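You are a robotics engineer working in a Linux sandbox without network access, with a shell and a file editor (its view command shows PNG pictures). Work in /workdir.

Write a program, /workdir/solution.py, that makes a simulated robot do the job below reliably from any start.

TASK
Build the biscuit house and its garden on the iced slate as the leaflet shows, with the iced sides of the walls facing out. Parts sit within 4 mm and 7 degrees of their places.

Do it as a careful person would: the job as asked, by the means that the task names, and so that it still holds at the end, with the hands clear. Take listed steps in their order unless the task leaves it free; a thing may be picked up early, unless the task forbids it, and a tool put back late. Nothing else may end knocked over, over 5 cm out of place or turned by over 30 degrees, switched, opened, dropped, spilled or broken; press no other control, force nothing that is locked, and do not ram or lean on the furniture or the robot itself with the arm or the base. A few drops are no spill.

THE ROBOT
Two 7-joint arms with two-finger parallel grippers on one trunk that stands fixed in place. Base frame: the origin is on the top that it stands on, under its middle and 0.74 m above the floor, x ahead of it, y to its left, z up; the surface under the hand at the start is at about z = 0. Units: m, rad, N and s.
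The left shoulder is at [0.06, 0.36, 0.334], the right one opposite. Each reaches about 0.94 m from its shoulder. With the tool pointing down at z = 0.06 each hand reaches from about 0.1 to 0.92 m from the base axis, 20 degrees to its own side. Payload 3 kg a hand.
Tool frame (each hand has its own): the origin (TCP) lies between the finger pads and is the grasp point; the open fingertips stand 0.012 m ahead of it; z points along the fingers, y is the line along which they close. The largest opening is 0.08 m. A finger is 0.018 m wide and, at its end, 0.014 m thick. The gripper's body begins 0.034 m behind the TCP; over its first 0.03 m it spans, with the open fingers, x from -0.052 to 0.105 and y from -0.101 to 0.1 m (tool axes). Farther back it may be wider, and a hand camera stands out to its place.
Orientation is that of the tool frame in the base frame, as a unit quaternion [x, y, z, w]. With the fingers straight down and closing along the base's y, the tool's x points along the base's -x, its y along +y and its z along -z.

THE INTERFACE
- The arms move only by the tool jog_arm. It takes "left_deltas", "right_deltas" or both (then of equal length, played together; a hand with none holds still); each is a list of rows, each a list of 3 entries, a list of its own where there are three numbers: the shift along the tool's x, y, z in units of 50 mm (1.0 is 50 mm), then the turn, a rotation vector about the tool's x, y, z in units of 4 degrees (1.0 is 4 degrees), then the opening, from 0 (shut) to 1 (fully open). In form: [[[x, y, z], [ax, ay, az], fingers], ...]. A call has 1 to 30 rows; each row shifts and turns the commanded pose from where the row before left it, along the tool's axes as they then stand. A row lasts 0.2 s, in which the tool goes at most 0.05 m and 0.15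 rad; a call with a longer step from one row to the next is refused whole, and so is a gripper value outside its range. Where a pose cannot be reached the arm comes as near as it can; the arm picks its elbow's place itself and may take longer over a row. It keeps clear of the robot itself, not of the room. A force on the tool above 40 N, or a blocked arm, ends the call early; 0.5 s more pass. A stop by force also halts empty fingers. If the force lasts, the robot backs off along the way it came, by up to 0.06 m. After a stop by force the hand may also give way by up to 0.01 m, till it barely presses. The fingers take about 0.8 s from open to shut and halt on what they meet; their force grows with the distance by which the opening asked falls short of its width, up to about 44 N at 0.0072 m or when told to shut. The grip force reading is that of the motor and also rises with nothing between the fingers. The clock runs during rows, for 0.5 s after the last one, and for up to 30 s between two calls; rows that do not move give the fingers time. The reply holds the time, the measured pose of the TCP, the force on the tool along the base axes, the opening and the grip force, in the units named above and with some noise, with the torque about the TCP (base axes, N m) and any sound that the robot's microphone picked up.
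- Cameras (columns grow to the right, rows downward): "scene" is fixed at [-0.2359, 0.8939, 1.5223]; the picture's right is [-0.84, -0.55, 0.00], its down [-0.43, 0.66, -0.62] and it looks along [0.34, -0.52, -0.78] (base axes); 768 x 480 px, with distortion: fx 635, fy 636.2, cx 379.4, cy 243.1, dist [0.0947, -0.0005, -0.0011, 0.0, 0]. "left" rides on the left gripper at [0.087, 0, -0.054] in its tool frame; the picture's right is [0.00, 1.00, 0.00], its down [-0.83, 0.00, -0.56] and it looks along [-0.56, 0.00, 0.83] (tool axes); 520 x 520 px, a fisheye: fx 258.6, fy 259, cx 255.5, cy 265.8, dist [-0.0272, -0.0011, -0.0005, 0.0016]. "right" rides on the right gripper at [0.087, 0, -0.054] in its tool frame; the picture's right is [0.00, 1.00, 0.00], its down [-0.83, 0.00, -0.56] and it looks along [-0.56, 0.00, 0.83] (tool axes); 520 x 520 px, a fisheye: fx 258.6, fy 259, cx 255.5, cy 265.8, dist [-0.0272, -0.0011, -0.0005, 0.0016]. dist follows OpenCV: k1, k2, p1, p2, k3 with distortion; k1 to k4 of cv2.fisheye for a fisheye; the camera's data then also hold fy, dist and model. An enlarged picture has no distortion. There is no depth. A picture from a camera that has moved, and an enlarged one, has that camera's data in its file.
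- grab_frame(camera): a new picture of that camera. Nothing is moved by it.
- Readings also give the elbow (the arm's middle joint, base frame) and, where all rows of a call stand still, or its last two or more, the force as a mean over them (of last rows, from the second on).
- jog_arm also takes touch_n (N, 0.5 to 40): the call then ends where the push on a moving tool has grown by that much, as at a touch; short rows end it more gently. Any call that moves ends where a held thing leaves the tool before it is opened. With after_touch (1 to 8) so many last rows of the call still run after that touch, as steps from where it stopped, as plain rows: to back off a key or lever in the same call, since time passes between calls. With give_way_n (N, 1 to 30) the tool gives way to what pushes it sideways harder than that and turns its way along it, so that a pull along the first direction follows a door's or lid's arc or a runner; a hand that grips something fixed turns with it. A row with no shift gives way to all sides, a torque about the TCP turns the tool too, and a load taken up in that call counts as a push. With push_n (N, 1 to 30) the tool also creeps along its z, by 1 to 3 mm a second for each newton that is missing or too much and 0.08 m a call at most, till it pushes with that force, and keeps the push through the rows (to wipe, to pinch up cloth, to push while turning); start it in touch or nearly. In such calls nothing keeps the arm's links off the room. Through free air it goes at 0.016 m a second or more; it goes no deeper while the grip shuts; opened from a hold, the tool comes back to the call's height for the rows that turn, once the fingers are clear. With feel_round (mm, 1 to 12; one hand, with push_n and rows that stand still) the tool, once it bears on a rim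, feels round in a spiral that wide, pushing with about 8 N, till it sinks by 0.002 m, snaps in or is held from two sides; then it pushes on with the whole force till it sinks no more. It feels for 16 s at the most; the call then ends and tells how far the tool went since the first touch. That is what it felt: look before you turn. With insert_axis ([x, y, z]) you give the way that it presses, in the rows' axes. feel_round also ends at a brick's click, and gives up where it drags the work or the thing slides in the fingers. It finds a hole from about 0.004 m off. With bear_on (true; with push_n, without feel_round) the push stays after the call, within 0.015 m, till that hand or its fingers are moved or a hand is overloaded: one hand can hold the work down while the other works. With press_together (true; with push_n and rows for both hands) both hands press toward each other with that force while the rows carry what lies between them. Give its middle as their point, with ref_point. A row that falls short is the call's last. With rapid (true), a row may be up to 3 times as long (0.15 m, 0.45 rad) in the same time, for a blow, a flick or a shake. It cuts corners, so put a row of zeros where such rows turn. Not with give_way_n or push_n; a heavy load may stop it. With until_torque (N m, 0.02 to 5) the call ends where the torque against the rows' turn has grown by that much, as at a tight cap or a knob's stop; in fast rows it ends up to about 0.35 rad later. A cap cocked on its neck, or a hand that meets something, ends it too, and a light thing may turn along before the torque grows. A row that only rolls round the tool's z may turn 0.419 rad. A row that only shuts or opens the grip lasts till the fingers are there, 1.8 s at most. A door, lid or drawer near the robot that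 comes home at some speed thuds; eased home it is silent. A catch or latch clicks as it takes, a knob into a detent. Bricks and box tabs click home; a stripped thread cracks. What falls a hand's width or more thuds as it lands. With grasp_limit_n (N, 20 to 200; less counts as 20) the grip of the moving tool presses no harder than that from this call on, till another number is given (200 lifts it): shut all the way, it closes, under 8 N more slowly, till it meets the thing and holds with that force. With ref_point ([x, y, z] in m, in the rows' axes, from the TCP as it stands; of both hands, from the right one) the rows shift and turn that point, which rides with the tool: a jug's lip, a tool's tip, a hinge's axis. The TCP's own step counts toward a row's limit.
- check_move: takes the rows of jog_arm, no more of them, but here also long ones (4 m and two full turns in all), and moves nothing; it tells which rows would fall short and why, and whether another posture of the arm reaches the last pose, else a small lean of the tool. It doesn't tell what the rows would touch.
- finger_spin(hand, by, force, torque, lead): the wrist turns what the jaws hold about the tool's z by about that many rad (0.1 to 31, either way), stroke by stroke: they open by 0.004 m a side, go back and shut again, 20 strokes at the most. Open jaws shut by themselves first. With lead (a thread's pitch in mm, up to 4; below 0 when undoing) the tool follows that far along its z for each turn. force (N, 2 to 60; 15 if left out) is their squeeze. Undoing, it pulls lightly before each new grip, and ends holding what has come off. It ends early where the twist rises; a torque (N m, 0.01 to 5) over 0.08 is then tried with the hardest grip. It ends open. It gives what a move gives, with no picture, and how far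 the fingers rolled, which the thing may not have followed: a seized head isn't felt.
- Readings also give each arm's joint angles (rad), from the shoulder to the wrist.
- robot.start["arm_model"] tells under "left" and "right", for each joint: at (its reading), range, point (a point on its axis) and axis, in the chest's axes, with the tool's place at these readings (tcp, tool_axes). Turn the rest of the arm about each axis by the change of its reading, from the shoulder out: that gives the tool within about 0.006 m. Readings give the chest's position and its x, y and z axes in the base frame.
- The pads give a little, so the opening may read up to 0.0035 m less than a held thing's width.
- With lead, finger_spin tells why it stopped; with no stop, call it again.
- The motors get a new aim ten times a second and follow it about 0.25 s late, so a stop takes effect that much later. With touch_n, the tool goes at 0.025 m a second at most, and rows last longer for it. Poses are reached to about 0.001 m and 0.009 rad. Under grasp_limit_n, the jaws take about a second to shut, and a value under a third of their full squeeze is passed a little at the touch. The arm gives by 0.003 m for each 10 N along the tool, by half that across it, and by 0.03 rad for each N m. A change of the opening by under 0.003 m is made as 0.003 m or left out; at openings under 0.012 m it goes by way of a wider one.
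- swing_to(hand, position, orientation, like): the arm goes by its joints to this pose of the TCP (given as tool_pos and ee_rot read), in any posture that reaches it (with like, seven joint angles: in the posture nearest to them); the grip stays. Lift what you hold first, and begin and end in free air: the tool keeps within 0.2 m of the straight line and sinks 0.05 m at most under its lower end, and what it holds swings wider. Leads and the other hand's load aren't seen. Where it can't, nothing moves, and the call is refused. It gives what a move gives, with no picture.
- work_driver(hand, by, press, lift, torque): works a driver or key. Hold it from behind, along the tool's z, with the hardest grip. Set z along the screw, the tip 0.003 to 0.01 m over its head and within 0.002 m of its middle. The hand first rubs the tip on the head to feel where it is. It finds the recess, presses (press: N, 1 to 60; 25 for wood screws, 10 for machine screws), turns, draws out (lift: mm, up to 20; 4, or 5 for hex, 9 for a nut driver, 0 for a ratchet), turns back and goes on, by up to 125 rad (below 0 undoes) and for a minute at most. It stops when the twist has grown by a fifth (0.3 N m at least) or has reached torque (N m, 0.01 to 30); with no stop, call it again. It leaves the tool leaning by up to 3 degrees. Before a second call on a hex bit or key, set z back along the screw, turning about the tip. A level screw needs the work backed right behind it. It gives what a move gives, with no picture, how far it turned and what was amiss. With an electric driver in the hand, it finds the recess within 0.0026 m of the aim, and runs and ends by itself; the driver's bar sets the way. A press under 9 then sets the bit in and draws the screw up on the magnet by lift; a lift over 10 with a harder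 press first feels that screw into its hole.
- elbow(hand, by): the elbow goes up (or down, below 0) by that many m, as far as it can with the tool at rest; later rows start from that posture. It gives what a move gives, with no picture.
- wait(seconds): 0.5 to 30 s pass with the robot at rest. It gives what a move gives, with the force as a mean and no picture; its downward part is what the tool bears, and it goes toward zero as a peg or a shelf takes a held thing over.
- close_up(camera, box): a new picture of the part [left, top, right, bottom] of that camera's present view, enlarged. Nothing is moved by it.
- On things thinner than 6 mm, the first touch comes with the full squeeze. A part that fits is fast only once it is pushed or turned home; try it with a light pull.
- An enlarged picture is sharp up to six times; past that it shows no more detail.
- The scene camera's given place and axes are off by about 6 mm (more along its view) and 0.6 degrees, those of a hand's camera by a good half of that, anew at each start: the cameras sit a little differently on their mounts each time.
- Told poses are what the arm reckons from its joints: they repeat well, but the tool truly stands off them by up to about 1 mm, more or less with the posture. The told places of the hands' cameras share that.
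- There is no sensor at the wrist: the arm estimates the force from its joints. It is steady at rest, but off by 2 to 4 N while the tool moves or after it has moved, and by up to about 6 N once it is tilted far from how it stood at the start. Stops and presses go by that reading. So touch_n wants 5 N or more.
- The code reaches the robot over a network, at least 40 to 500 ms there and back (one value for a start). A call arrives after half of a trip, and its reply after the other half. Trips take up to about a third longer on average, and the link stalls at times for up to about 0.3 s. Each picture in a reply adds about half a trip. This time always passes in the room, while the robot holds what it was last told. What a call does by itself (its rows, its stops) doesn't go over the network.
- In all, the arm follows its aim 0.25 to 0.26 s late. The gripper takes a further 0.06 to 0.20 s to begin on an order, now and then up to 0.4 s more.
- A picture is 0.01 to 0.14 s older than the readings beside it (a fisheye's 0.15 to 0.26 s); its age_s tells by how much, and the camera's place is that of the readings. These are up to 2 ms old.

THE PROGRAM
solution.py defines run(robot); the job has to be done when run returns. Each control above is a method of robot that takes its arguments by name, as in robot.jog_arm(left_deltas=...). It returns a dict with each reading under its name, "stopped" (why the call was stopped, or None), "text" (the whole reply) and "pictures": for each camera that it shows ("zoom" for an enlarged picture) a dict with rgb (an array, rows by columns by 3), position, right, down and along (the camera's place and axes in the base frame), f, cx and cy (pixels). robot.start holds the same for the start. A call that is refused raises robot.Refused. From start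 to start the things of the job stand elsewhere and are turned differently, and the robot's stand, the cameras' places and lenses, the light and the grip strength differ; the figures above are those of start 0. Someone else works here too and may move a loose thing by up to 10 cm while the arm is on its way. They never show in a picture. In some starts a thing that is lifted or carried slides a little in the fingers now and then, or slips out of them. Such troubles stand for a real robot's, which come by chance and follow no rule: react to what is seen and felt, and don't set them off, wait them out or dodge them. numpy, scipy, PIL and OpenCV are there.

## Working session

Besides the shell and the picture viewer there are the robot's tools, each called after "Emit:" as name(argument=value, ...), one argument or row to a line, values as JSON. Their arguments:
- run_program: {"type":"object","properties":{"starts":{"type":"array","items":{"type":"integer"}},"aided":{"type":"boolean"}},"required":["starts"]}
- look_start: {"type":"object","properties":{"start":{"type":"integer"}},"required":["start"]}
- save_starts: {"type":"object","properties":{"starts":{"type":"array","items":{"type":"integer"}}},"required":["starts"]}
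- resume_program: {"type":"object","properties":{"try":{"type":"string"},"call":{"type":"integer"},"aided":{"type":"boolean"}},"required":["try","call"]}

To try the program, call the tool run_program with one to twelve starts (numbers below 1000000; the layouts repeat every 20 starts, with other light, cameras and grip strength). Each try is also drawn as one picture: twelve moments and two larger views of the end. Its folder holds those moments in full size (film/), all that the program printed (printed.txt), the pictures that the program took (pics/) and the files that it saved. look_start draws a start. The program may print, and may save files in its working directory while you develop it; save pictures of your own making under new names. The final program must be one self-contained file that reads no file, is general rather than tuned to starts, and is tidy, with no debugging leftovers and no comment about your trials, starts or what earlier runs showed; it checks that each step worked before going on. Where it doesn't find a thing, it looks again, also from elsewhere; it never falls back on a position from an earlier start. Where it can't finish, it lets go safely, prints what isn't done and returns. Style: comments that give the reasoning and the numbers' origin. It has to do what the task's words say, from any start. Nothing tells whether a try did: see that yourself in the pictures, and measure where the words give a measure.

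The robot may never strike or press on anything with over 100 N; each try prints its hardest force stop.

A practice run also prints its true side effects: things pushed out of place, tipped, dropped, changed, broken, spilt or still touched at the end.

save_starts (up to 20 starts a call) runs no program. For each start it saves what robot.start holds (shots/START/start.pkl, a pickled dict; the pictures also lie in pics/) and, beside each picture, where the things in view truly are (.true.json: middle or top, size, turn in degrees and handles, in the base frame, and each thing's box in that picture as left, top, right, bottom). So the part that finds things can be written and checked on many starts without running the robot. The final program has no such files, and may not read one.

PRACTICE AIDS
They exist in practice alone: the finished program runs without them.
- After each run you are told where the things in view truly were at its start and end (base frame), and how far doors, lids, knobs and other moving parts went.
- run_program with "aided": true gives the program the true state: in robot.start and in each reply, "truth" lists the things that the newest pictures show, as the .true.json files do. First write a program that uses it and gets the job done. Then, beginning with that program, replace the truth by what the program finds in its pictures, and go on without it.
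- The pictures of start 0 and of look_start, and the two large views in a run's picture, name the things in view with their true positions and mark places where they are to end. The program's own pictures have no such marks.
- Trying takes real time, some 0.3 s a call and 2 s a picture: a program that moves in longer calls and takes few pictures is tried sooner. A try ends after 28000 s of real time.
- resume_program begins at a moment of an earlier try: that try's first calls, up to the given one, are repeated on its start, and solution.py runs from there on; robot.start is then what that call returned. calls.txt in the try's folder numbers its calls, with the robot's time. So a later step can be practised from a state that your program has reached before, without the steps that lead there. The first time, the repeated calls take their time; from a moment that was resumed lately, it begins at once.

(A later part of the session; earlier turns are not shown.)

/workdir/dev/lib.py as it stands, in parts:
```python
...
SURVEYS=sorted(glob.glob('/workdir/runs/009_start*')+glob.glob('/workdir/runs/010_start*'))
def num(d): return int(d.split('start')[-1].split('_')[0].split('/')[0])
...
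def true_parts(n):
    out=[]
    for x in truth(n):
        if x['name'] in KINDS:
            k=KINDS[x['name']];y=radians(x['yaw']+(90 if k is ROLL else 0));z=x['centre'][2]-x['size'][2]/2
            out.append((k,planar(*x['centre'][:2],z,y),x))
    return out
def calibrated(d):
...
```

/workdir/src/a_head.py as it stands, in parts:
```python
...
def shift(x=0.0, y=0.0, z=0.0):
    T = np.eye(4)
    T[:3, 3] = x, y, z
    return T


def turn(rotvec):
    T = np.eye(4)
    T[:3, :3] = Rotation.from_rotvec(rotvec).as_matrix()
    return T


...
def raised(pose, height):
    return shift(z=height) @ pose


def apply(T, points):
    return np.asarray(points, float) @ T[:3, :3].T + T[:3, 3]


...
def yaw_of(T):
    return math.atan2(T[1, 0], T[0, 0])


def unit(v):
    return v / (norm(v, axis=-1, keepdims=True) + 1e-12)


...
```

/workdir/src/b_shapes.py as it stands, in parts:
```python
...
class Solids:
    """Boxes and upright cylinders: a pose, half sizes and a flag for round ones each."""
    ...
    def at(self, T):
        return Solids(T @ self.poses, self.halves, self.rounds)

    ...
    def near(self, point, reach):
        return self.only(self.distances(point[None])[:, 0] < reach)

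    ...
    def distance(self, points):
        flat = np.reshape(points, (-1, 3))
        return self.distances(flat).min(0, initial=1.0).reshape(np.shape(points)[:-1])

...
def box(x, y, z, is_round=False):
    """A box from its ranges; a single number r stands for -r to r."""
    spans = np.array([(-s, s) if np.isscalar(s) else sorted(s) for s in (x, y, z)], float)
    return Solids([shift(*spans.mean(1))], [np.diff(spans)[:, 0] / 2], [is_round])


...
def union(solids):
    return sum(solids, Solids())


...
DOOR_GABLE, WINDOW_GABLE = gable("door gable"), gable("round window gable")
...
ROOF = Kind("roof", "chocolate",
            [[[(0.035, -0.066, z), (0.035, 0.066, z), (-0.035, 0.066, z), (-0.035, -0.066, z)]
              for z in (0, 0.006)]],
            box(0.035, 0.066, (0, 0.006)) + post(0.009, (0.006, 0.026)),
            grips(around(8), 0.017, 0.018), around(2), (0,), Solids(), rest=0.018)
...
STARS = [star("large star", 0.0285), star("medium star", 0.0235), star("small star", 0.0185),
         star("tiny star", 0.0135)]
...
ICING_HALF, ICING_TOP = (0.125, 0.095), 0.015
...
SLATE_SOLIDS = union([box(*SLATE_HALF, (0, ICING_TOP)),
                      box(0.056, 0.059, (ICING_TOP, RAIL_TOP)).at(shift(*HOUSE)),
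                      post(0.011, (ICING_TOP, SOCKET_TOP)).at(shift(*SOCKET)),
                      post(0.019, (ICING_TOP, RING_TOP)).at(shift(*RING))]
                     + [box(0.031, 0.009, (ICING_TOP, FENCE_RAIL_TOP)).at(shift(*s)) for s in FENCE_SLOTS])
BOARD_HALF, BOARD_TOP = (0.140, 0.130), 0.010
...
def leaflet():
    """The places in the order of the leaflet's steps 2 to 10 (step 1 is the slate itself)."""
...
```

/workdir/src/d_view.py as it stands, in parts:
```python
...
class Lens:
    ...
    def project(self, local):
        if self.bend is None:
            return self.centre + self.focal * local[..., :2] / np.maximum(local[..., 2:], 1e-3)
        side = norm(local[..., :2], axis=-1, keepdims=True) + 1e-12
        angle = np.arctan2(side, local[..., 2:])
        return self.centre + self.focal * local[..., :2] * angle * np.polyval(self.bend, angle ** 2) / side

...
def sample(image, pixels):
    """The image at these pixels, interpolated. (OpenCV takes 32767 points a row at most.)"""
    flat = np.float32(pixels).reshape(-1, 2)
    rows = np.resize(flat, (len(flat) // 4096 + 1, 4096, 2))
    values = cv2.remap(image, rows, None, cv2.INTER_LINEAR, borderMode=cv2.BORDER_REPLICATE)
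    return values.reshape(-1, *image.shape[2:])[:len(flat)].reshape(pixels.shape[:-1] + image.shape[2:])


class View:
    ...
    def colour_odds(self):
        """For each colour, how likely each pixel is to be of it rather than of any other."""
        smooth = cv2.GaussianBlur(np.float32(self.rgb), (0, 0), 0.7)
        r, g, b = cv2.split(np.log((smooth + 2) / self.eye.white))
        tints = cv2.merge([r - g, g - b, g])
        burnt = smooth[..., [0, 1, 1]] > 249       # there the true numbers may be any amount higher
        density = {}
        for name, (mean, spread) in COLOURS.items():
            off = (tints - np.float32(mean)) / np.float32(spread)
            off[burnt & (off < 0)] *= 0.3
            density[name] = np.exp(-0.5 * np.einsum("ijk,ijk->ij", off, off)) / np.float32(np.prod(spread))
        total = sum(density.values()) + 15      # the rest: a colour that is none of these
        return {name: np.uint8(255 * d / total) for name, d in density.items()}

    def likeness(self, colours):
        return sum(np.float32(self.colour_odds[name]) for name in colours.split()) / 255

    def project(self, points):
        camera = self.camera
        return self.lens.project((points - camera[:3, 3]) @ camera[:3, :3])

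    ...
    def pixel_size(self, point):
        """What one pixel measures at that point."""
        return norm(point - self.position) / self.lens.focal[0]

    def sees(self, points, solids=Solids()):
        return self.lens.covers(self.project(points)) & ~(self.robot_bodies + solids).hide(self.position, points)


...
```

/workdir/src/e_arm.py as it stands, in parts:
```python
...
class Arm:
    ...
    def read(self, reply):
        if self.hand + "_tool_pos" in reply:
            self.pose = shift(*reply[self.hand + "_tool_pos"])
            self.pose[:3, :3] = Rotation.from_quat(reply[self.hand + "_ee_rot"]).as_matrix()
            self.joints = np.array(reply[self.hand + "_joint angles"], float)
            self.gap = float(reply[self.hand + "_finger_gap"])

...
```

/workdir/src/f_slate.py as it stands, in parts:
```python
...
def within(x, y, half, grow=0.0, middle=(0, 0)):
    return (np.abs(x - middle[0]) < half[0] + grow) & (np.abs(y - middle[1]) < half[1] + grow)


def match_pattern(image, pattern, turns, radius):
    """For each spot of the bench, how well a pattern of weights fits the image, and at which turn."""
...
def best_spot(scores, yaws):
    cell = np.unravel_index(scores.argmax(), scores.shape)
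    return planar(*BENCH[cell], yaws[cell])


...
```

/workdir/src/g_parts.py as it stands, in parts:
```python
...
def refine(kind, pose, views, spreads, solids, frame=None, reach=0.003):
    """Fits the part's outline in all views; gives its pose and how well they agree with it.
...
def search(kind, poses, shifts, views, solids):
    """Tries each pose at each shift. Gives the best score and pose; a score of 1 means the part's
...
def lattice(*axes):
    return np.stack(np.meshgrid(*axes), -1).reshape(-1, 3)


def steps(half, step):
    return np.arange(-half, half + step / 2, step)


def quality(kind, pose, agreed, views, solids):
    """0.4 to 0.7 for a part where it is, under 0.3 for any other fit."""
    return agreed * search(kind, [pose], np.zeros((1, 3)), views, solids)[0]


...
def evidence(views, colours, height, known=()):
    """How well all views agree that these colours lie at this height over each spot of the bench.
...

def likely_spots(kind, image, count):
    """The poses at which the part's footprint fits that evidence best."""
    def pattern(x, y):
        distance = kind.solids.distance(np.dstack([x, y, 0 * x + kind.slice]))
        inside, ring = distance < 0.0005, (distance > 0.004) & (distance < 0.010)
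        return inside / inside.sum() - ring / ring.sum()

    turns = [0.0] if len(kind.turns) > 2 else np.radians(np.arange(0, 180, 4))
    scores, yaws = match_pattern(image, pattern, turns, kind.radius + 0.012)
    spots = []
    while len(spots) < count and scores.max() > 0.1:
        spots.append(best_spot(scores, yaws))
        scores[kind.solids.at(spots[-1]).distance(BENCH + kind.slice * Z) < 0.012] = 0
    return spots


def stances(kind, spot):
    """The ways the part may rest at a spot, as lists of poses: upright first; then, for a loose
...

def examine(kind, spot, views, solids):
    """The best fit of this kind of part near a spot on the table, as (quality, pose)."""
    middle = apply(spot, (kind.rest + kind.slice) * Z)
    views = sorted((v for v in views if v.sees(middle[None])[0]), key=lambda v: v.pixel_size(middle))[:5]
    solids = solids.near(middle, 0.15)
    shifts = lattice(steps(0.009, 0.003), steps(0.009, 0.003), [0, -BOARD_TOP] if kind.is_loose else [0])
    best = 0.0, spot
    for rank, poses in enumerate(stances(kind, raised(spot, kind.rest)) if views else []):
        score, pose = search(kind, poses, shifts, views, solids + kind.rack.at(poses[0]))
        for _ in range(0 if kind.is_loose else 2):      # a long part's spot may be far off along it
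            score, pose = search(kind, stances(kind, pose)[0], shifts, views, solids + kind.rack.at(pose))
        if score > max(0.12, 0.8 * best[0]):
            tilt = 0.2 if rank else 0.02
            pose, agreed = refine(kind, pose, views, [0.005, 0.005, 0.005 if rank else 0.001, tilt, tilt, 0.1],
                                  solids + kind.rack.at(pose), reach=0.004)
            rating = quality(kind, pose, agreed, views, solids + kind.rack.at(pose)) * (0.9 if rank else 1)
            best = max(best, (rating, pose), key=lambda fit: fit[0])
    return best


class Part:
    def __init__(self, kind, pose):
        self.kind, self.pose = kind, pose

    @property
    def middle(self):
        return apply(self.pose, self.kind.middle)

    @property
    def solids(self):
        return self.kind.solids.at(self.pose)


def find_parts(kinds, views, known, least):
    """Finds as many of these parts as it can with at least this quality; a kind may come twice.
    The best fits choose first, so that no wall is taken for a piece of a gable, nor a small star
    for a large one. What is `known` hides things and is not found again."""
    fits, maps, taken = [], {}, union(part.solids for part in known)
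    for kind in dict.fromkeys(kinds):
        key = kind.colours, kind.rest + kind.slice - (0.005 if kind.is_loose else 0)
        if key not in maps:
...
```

View /workdir/pics/m.png

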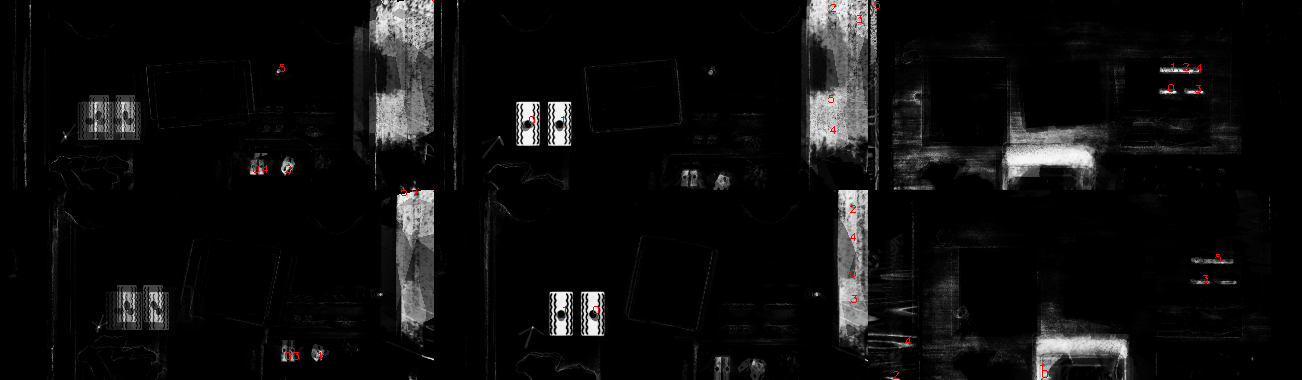

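```bash
cd /workdir && python3 - <<'EOF'
p='/workdir/src/d_view.py';s=open(p).read()
s=s.replace('''        return {name: np.uint8(255 * d / total) for name, d in density.items()}
''','''        for name in ("wafer", "meringue"):      # only their red tells these two apart
            density[name] = np.where(burnt[..., 0], yellow, density[name])
        return {name: np.uint8(255 * d / total) for name, d in density.items()}
''').replace('''        total = sum(density.values()) + 15      # the rest: a colour that is none of these
''','''        total = sum(density.values()) + 15      # the rest: a colour that is none of these
        yellow = density["wafer"] + density["meringue"]
''')
open(p,'w').write(s)
p='/workdir/src/g_parts.py';s=open(p).read()
a=s.index('def examine(');
s=s[:a]+'''def examine(kind, spot, views, solids):
    """The best fit of this kind of part near a spot where it might rest, as (quality, pose)."""
    middle = apply(spot, kind.slice * Z)
    views = sorted((v for v in views if v.sees(middle[None])[0]), key=lambda v: v.pixel_size(middle))[:5]
    solids = solids.near(middle, 0.15)
    shifts = lattice(steps(0.009, 0.003), steps(0.009, 0.003), [0])
    best = 0.0, spot
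    for rank, poses in enumerate(stances(kind, spot) if views else []):
        score, pose = search(kind, poses, shifts, views, solids + kind.rack.at(poses[0]))
        for _ in range(0 if kind.is_loose else 2):      # a long part's spot may be far off along it
            score, pose = search(kind, stances(kind, pose)[0], shifts, views, solids + kind.rack.at(pose))
        if score > max(0.12, 0.8 * best[0]):
            tilt = 0.2 if rank else 0.02
            pose, agreed = refine(kind, pose, views, [0.005, 0.005, 0.005 if rank else 0.0005, tilt, tilt, 0.1],
                                  solids + kind.rack.at(pose), reach=0.004)
            rating = quality(kind, pose, agreed, views, solids + kind.rack.at(pose)) * (0.9 if rank else 1)
            best = max(best, (rating, pose), key=lambda fit: fit[0])
    return best


def decoration(part, views, solids):
    """The shares of icing and of red on a biscuit's front (first row) and back."""
    x, z = np.meshgrid(steps(0.03, 0.001), np.arange(0.014, 0.046, 0.001))
    shares = []
    for side in (-1, 1):
        points = apply(part.pose, np.c_[x.ravel(), np.full(x.size, side * 0.004), z.ravel()])
        totals = np.array([0, 0, 100.0])
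        for view in views:
            facing = unit(view.position - part.middle) @ part.pose[:3, 1] * side
            if facing > 0.15:
                pixels = view.project(points[view.sees(points, solids)])
                weight = facing * (0.001 / view.pixel_size(part.middle)) ** 2
                totals += weight * np.array([sample(view.likeness("sugar"), pixels).sum(),
                                             sample(view.likeness("red"), pixels).sum(), len(pixels)])
        shares.append(totals[:2] / totals[2])
    return np.array(shares)


def find_boards(views):
    """The two boards that the parts come on, by their paler wood."""
    def pattern(x, y):
        inside = within(x, y, BOARD_HALF) & ~within(x, y, BOARD_HALF, -0.015)
        band = within(x, y, BOARD_HALF, 0.015) & ~within(x, y, BOARD_HALF)
        return inside / inside.sum() - band / band.sum()

    paler = evidence(views, "board", BOARD_TOP) - evidence(views, "table", BOARD_TOP)
    scores, yaws = match_pattern(paler, pattern, np.radians(np.arange(0, 180, 1.5)), 0.215)
    return [best_spot(np.where(side * BENCH[..., 1] > 0, scores, -1), yaws) for side in (1, -1)]


def find_table_edges(views, boards):
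    """The y at which the table's wood ends, going outwards from the left and from the right board."""
    xs, ys = BENCH[:, 0, 0], BENCH[0, :, 1]
    is_wood = np.median(evidence(views, "table board wafer biscuit", 0.0)[(0.15 < xs) & (xs < 0.5)], 0) > 0.25
    return [side * np.min(side * ys[~is_wood & (side * (ys - board[1, 3]) > BOARD_HALF[1] + 0.03)], initial=0.66)
            for side, board in zip((1, -1), boards)]


# ---------------------------------------------------------------- what stands where

class Part:
    def __init__(self, kind, pose):
        self.kind, self.pose = kind, pose

    @property
    def middle(self):
        return apply(self.pose, self.kind.middle)

    @property
    def solids(self):
        return self.kind.solids.at(self.pose)


def furniture(far, right):
    """The fixed things round the bench, measured from the boards' far edge and the table's right one."""
    return union([
        box((-1, 1), (-1, -0.005), (0, 0.115)), box((-1, 1), (-1, -0.07), (0, 0.28)),     # counter, things on it
        box((0.20, 1), (-1, 0.17), (0, 2)),                                               # wall
        box((0.045, 0.25), (0.10, 0.32), (0, 0.045)),                                     # cloth
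        box((0.012, 0.25), (0.32, 0.62), (0, 0.095)),                                     # basket
        box((0, 0.1), (0.62, 1.07), (0, 0.305)).at(shift(0.035) @ turn(radians(31) * Y))  # leaflet
    ]).at(shift(far, right))


class Scene:
    """All that is known to stand on and round the bench."""

    def __init__(self):
        self.slate, self.boards, self.racks, self.parts = None, [], Solids(), []
        self.area = np.ones(BENCH.shape[:2], bool)
        # Until the bench has been seen, the hands stay high and away from its far side and its right.
        self.room = union([box((0, 1.2), 1.2, (-0.1, 0.13)), box((0.58, 1.2), 1.2, (0, 0.27)),
                           box(1.2, (-1.2, -0.54), (0, 0.28)), box((0.65, 1.2), (-1.2, -0.30), (0, 2))])

    def read_bench(self, views):
        self.boards = find_boards(views)
        left, right = find_table_edges(views, self.boards)
        self.room = furniture(max(board[0, 3] for board in self.boards) + BOARD_HALF[0], right)
        self.area = (self.room.distance(BENCH + 0.02 * Z) > 0) & (BENCH[..., 1] < left)
        self.room += box(1.2, 1.2, (-0.1, 0))

    def solids(self, without=None):
        """Everything but the part in a hand and the one given."""
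        return union([self.room, self.racks] + [box(*BOARD_HALF, (0, BOARD_TOP)).at(b) for b in self.boards]
                     + ([] if self.slate is None else [SLATE_SOLIDS.at(self.slate)]) + [self.part_solids(without)])

    def part_solids(self, without=None):
        return union(part.solids for part in self.parts if part is not without)

    def floor(self, point):
        """The height of table, board or icing under a point."""
        tops = [BOARD_TOP for board in self.boards if within(*apply(inv(board), point)[:2], BOARD_HALF)]
        return max(tops + [ICING_TOP * within(*apply(inv(self.slate), point)[:2], ICING_HALF)])

    def find(self, kinds, views, least, near=None):
        """Adds as many of these parts as it finds with at least this quality; a kind may come twice.
        The best fits choose first, so that no wall is taken for a piece of a gable, nor a small
        star for a large one."""
        fits, maps, taken = [], {}, self.part_solids()
        area = self.area if near is None else self.area & (norm(BENCH[..., :2] - near[:2], axis=2) < 0.16)
        for kind in dict.fromkeys(kinds):
            key = kind.colours, kind.slice + (BOARD_TOP / 2 if kind.is_loose else kind.rest)
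            if key not in maps:
                maps[key] = evidence(views, *key, [p for p in self.parts if p.kind.colours == kind.colours])
            count = sum(k.colours == kind.colours for k in kinds) + (1 if kind in STARS else 3)
            for spot in likely_spots(kind, maps[key], area, count):
                height = self.floor(spot[:3, 3]) if kind.is_loose else kind.rest
                fits.append((*examine(kind, raised(spot, height), views, taken), kind))
        found, missing = [], list(kinds)
        for rating, pose, kind in sorted(fits, key=lambda fit: -fit[0]):
            part = Part(kind, pose)
            is_new = kind in missing and self.part_solids().distance(part.middle) > 0.003
            note("fit", kind.name, round(rating, 2), pose[:3, 3].round(4), is_new and rating > least)
            if is_new and rating > least:
                found.append(part)
                missing.remove(kind)
                self.parts.append(part)
                self.racks += kind.rack.at(pose)
        return found
'''
s=s.replace("def likely_spots(kind, image, count):","def likely_spots(kind, image, area, count):").replace("    spots = []\n    while","    scores[~area], spots = 0, []\n    while")
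open(p,'w').write(s)
EOF
cd dev && cat > t15.py <<'EOF'
from lib import *
import lib
ALL=[p.kind for s in leaflet() for p in s];ALL=[DOOR_GABLE if k is WINDOW_GABLE else k for k in ALL]
for d in [SURVEYS[int(i)] for i in sys.argv[1]]:
    vs,eyes,slate=calibrated(d);P=true_parts(num(d));t0=time.time();L=[]
    def note(*w):L.append(w)
    lib.note=note;vs=[v for v in vs if v.tag[:3]!='cal'];sc=Scene();sc.slate=slate;sc.read_bench(vs)
    F=sc.find(ALL,vs,.33);n1=len(F);miss=list(ALL)
    for f in F:miss.remove(f.kind)
    if miss:F+=sc.find(miss,vs,.22)
    print(d[-11:],n1,len(F),round(time.time()-t0,1),'missing',[k.name for k in set(ALL) if ALL.count(k)>[f.kind for f in F].count(k)],find_table_edges(vs,sc.boards))
    o=[]
    for f in F:
        k,T=f.kind,f.pose
        c=[(norm(apply(T,k.middle)-x['centre']-(-.01*Z if k is ROOF else 0)),x) for k2,T2,x in P if k2.name[-5:]==k.name[-5:] and (k2 is k or 'gable' in k.name)]
        e=min(c,key=lambda c:c[0]) if c else (np.nan,{'tilt':-1})
        q=[l[2] for l in L if l[1]==k.name and (l[3]==T[:3,3].round(4)).all()][0]
        o.append('%s %.2f %.1f t%d/%d'%(k.name[:6],q,e[0]*1000,np.degrees(np.arccos(T[2,2])),e[1]['tilt']))
    print('  ','; '.join(o))
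    print('   rejected:','; '.join('%s %.2f (%.2f,%.2f)'%(l[1][:6],l[2],*l[3][:2]) for l in L if not l[4] and l[2]>.2))
    print('   deco',*[(f.kind.name[0],round(f.pose[0,3],2),round(np.degrees(yaw_of(f.pose))),decoration(f,vs,sc.part_solids(f)).round(2).tolist()) for f in F if f.kind.colours=='biscuit'])
    pickle.dump((sc.boards,sc.room.__dict__,[(f.kind.name,f.pose) for f in F]),open(d+'/scene.pkl','wb'))
EOF
(python3 t15.py 0123 > o1 &  python3 t15.py 4567 > o2; wait); cat o1 o2 | sed 's/np.float64//g'
```

```text
/009_start0 16 16 34.0 missing [] [(0.4850000000000009), (-0.583)]
   large  0.68 1.5 t0/0; wall 0.67 0.9 t0/0; medium 0.65 1.3 t1/0; door g 0.63 1.1 t0/0; door g 0.63 0.8 t0/0; small  0.62 1.2 t0/0; wall 0.60 1.0 t0/0; wafer  0.56 0.9 t0/11; mering 0.54 nan t0/-1; fence 0.51 1.2 t0/0; fence 0.51 1.1 t0/0; roof 0.51 0.5 t0/0; roof 0.49 0.6 t0/0; snowma 0.49 0.7 t0/0; chocol 0.48 0.5 t0/0; tiny s 0.46 1.2 t0/0
   rejected: snowma 0.29 (0.05,-0.27); fence 0.27 (0.26,0.26); snowma 0.24 (0.06,0.44); fence 0.24 (0.26,0.30)
   deco ('w', (0.46), 90, [[0.0, 0.0], [0.23, 0.0]]) ('d', (0.39), 90, [[0.0, 0.0], [0.04, 0.17]]) ('d', (0.46), 90, [[0.0, 0.0], [0.11, 0.0]]) ('w', (0.39), 90, [[0.0, 0.0], [0.25, 0.0]])
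009_start11 16 16 34.6 missing [] [(0.4850000000000009), (-0.58)]
   large  0.67 1.7 t0/0; wall 0.66 1.0 t0/0; door g 0.64 1.0 t0/0; chocol 0.63 0.5 t0/0; wall 0.61 0.9 t0/0; door g 0.61 1.0 t0/0; small  0.60 1.4 t0/0; medium 0.57 0.8 t0/0; tiny s 0.55 0.5 t0/0; wafer  0.54 1.4 t0/11; roof 0.54 0.8 t0/0; fence 0.51 0.9 t0/0; fence 0.50 0.9 t0/0; snowma 0.47 nan t0/-1; roof 0.46 1.0 t0/0; mering 0.42 1.2 t95/89
   rejected: snowma 0.24 (0.05,0.27); snowma 0.24 (0.06,0.44); fence 0.21 (0.26,0.26); fence 0.21 (0.26,0.30)
   deco ('w', (0.46), 90, [[0.0, 0.0], [0.22, 0.0]]) ('d', (0.46), 90, [[0.0, 0.0], [0.11, 0.0]]) ('w', (0.39), 90, [[0.0, 0.0], [0.25, 0.0]]) ('d', (0.39), 90, [[0.0, 0.0], [0.03, 0.15]])
010_start13 16 16 33.4 missing [] [(0.5840000000000011), (-0.48099999999999987)]
   wall 0.71 0.6 t0/0; door g 0.64 0.8 t0/0; medium 0.63 1.0 t0/0; door g 0.62 0.5 t0/0; small  0.61 1.4 t0/0; chocol 0.61 0.5 t0/0; wall 0.58 0.6 t0/0; tiny s 0.56 nan t1/-1; wafer  0.53 0.7 t0/11; fence 0.53 0.8 t0/0; roof 0.51 0.4 t0/0; roof 0.51 0.8 t0/0; snowma 0.48 0.9 t0/0; mering 0.47 0.7 t0/0; fence 0.45 0.7 t0/0; large  0.40 0.7 t12/24
   rejected: door g 0.60 (0.40,0.40); snowma 0.30 (0.07,0.44); fence 0.29 (0.26,0.36); snowma 0.23 (0.06,-0.28)
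   deco ('w', (0.46), 90, [[0.0, 0.0], [0.28, 0.0]]) ('d', (0.46), 90, [[0.0, 0.0], [0.13, 0.0]]) ('d', (0.4), 90, [[0.0, 0.0], [0.03, 0.11]]) ('w', (0.4), 90, [[0.0, 0.0], [0.25, 0.0]])
010_start19 16 16 33.4 missing [] [(0.581000000000001), (-0.48099999999999987)]
   wall 0.71 0.5 t0/0; door g 0.66 0.7 t0/0; chocol 0.65 1.0 t0/0; door g 0.65 0.8 t0/0; large  0.61 0.6 t12/12; medium 0.58 1.4 t1/0; small  0.57 1.2 t0/0; fence 0.55 0.7 t0/0; wall 0.55 0.5 t0/0; wafer  0.54 1.1 t0/11; fence 0.53 0.9 t0/0; roof 0.51 0.4 t0/0; roof 0.51 0.7 t0/0; snowma 0.51 0.5 t0/0; tiny s 0.50 0.7 t0/0; mering 0.40 nan t0/-1
   rejected: door g 0.66 (0.46,0.39); door g 0.29 (0.39,0.38); snowma 0.25 (0.05,-0.27); fence 0.24 (0.26,0.35); snowma 0.24 (0.06,0.44); wall 0.21 (0.40,0.41); fence 0.21 (0.26,0.41); fence 0.21 (0.26,0.39)
   deco ('w', (0.46), 89, [[0.0, 0.0], [0.27, 0.0]]) ('d', (0.46), 89, [[0.0, 0.0], [0.11, 0.0]]) ('d', (0.39), 89, [[0.0, 0.0], [0.03, 0.12]]) ('w', (0.39), 89, [[0.0, 0.0], [0.29, 0.0]])
010_start34 15 15 40.3 missing ['roof'] [(0.5840000000000011), (-0.48099999999999987)]
   wall 0.65 0.8 t0/0; door g 0.61 0.8 t0/0; large  0.61 1.5 t0/0; door g 0.59 0.6 t0/0; small  0.55 1.5 t0/0; wall 0.54 0.6 t0/0; medium 0.49 1.1 t0/0; fence 0.46 0.7 t1/0; chocol 0.44 0.7 t0/0; fence 0.44 0.7 t0/0; tiny s 0.43 1.0 t0/0; wafer  0.43 0.9 t0/11; mering 0.42 nan t1/-1; roof 0.40 0.3 t0/0; snowma 0.39 1.5 t1/0
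   rejected: door g 0.60 (0.46,0.40); wall 0.23 (0.40,0.40); fence 0.22 (0.26,0.43); chocol 0.21 (0.36,0.50)
   deco ('w', (0.46), 90, [[0.0, 0.0], [0.34, 0.0]]) ('d', (0.46), 90, [[0.0, 0.0], [0.15, 0.0]]) ('d', (0.39), 90, [[0.0, 0.0], [0.05, 0.15]]) ('w', (0.39), 90, [[0.0, 0.0], [0.35, 0.0]])
010_start57 16 16 33.7 missing [] [(0.4850000000000009), (-0.583)]
   door g 0.65 1.8 t0/0; large  0.62 1.9 t0/0; wafer  0.60 1.1 t0/11; chocol 0.60 1.2 t0/0; door g 0.60 0.8 t0/0; small  0.54 1.1 t0/0; wall 0.54 0.8 t0/0; medium 0.53 1.1 t0/0; fence 0.52 1.0 t0/0; roof 0.51 0.4 t0/0; fence 0.49 1.1 t1/0; wall 0.49 1.2 t0/0; roof 0.46 0.5 t0/0; tiny s 0.43 1.0 t0/0; mering 0.42 nan t0/-1; snowma 0.37 0.7 t1/0
   rejected: door g 0.33 (0.34,0.31); wall 0.21 (0.34,0.30)
   deco ('d', (0.35), 90, [[0.0, 0.0], [0.05, 0.12]]) ('d', (0.41), 90, [[0.0, 0.0], [0.14, 0.0]]) ('w', (0.41), 90, [[0.0, 0.0], [0.31, 0.0]]) ('w', (0.34), 90, [[0.0, 0.0], [0.34, 0.0]])
010_start62 16 16 33.3 missing [] [(0.4850000000000009), (-0.58)]
   wall 0.67 1.5 t0/0; large  0.66 2.2 t0/0; door g 0.65 1.3 t0/0; door g 0.61 1.4 t0/0; medium 0.61 2.3 t0/0; wall 0.59 1.6 t0/0; chocol 0.56 1.5 t0/0; wafer  0.55 1.4 t0/11; tiny s 0.54 2.1 t1/0; small  0.53 2.1 t0/0; fence 0.51 1.6 t0/0; fence 0.50 1.6 t0/0; snowma 0.50 nan t1/-1; roof 0.46 1.6 t0/0; roof 0.44 1.5 t0/0; mering 0.35 1.8 t1/0
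   rejected: fence 0.22 (0.26,0.26); fence 0.21 (0.26,0.28); snowma 0.21 (0.06,0.44)
   deco ('w', (0.46), 90, [[0.0, 0.0], [0.25, 0.0]]) ('d', (0.46), 90, [[0.0, 0.0], [0.11, 0.0]]) ('d', (0.4), 90, [[0.0, 0.0], [0.04, 0.18]]) ('w', (0.4), 90, [[0.0, 0.0], [0.28, 0.0]])
010_start83 16 16 33.7 missing [] [(0.5840000000000011), (-0.48099999999999987)]
   chocol 0.65 0.5 t0/0; wall 0.65 0.7 t0/0; medium 0.64 1.5 t0/0; large  0.63 1.4 t0/0; small  0.63 1.3 t0/0; door g 0.58 0.5 t0/0; door g 0.54 0.8 t0/0; wall 0.52 1.3 t0/0; tiny s 0.52 0.7 t0/0; roof 0.49 0.4 t0/0; mering 0.49 nan t0/-1; wafer  0.48 0.3 t0/11; fence 0.46 0.3 t1/0; fence 0.45 0.5 t0/0; snowma 0.41 0.4 t0/0; roof 0.41 0.9 t0/0
   rejected: door g 0.45 (0.39,0.40); snowma 0.24 (0.07,0.44); fence 0.23 (0.26,0.36); wall 0.22 (0.39,0.39)
   deco ('w', (0.45), 87, [[0.0, 0.0], [0.3, 0.0]]) ('d', (0.39), 88, [[0.0, 0.0], [0.03, 0.14]]) ('d', (0.46), 87, [[0.0, 0.0], [0.14, 0.0]]) ('w', (0.39), 88, [[0.0, 0.0], [0.3, 0.0]])
```

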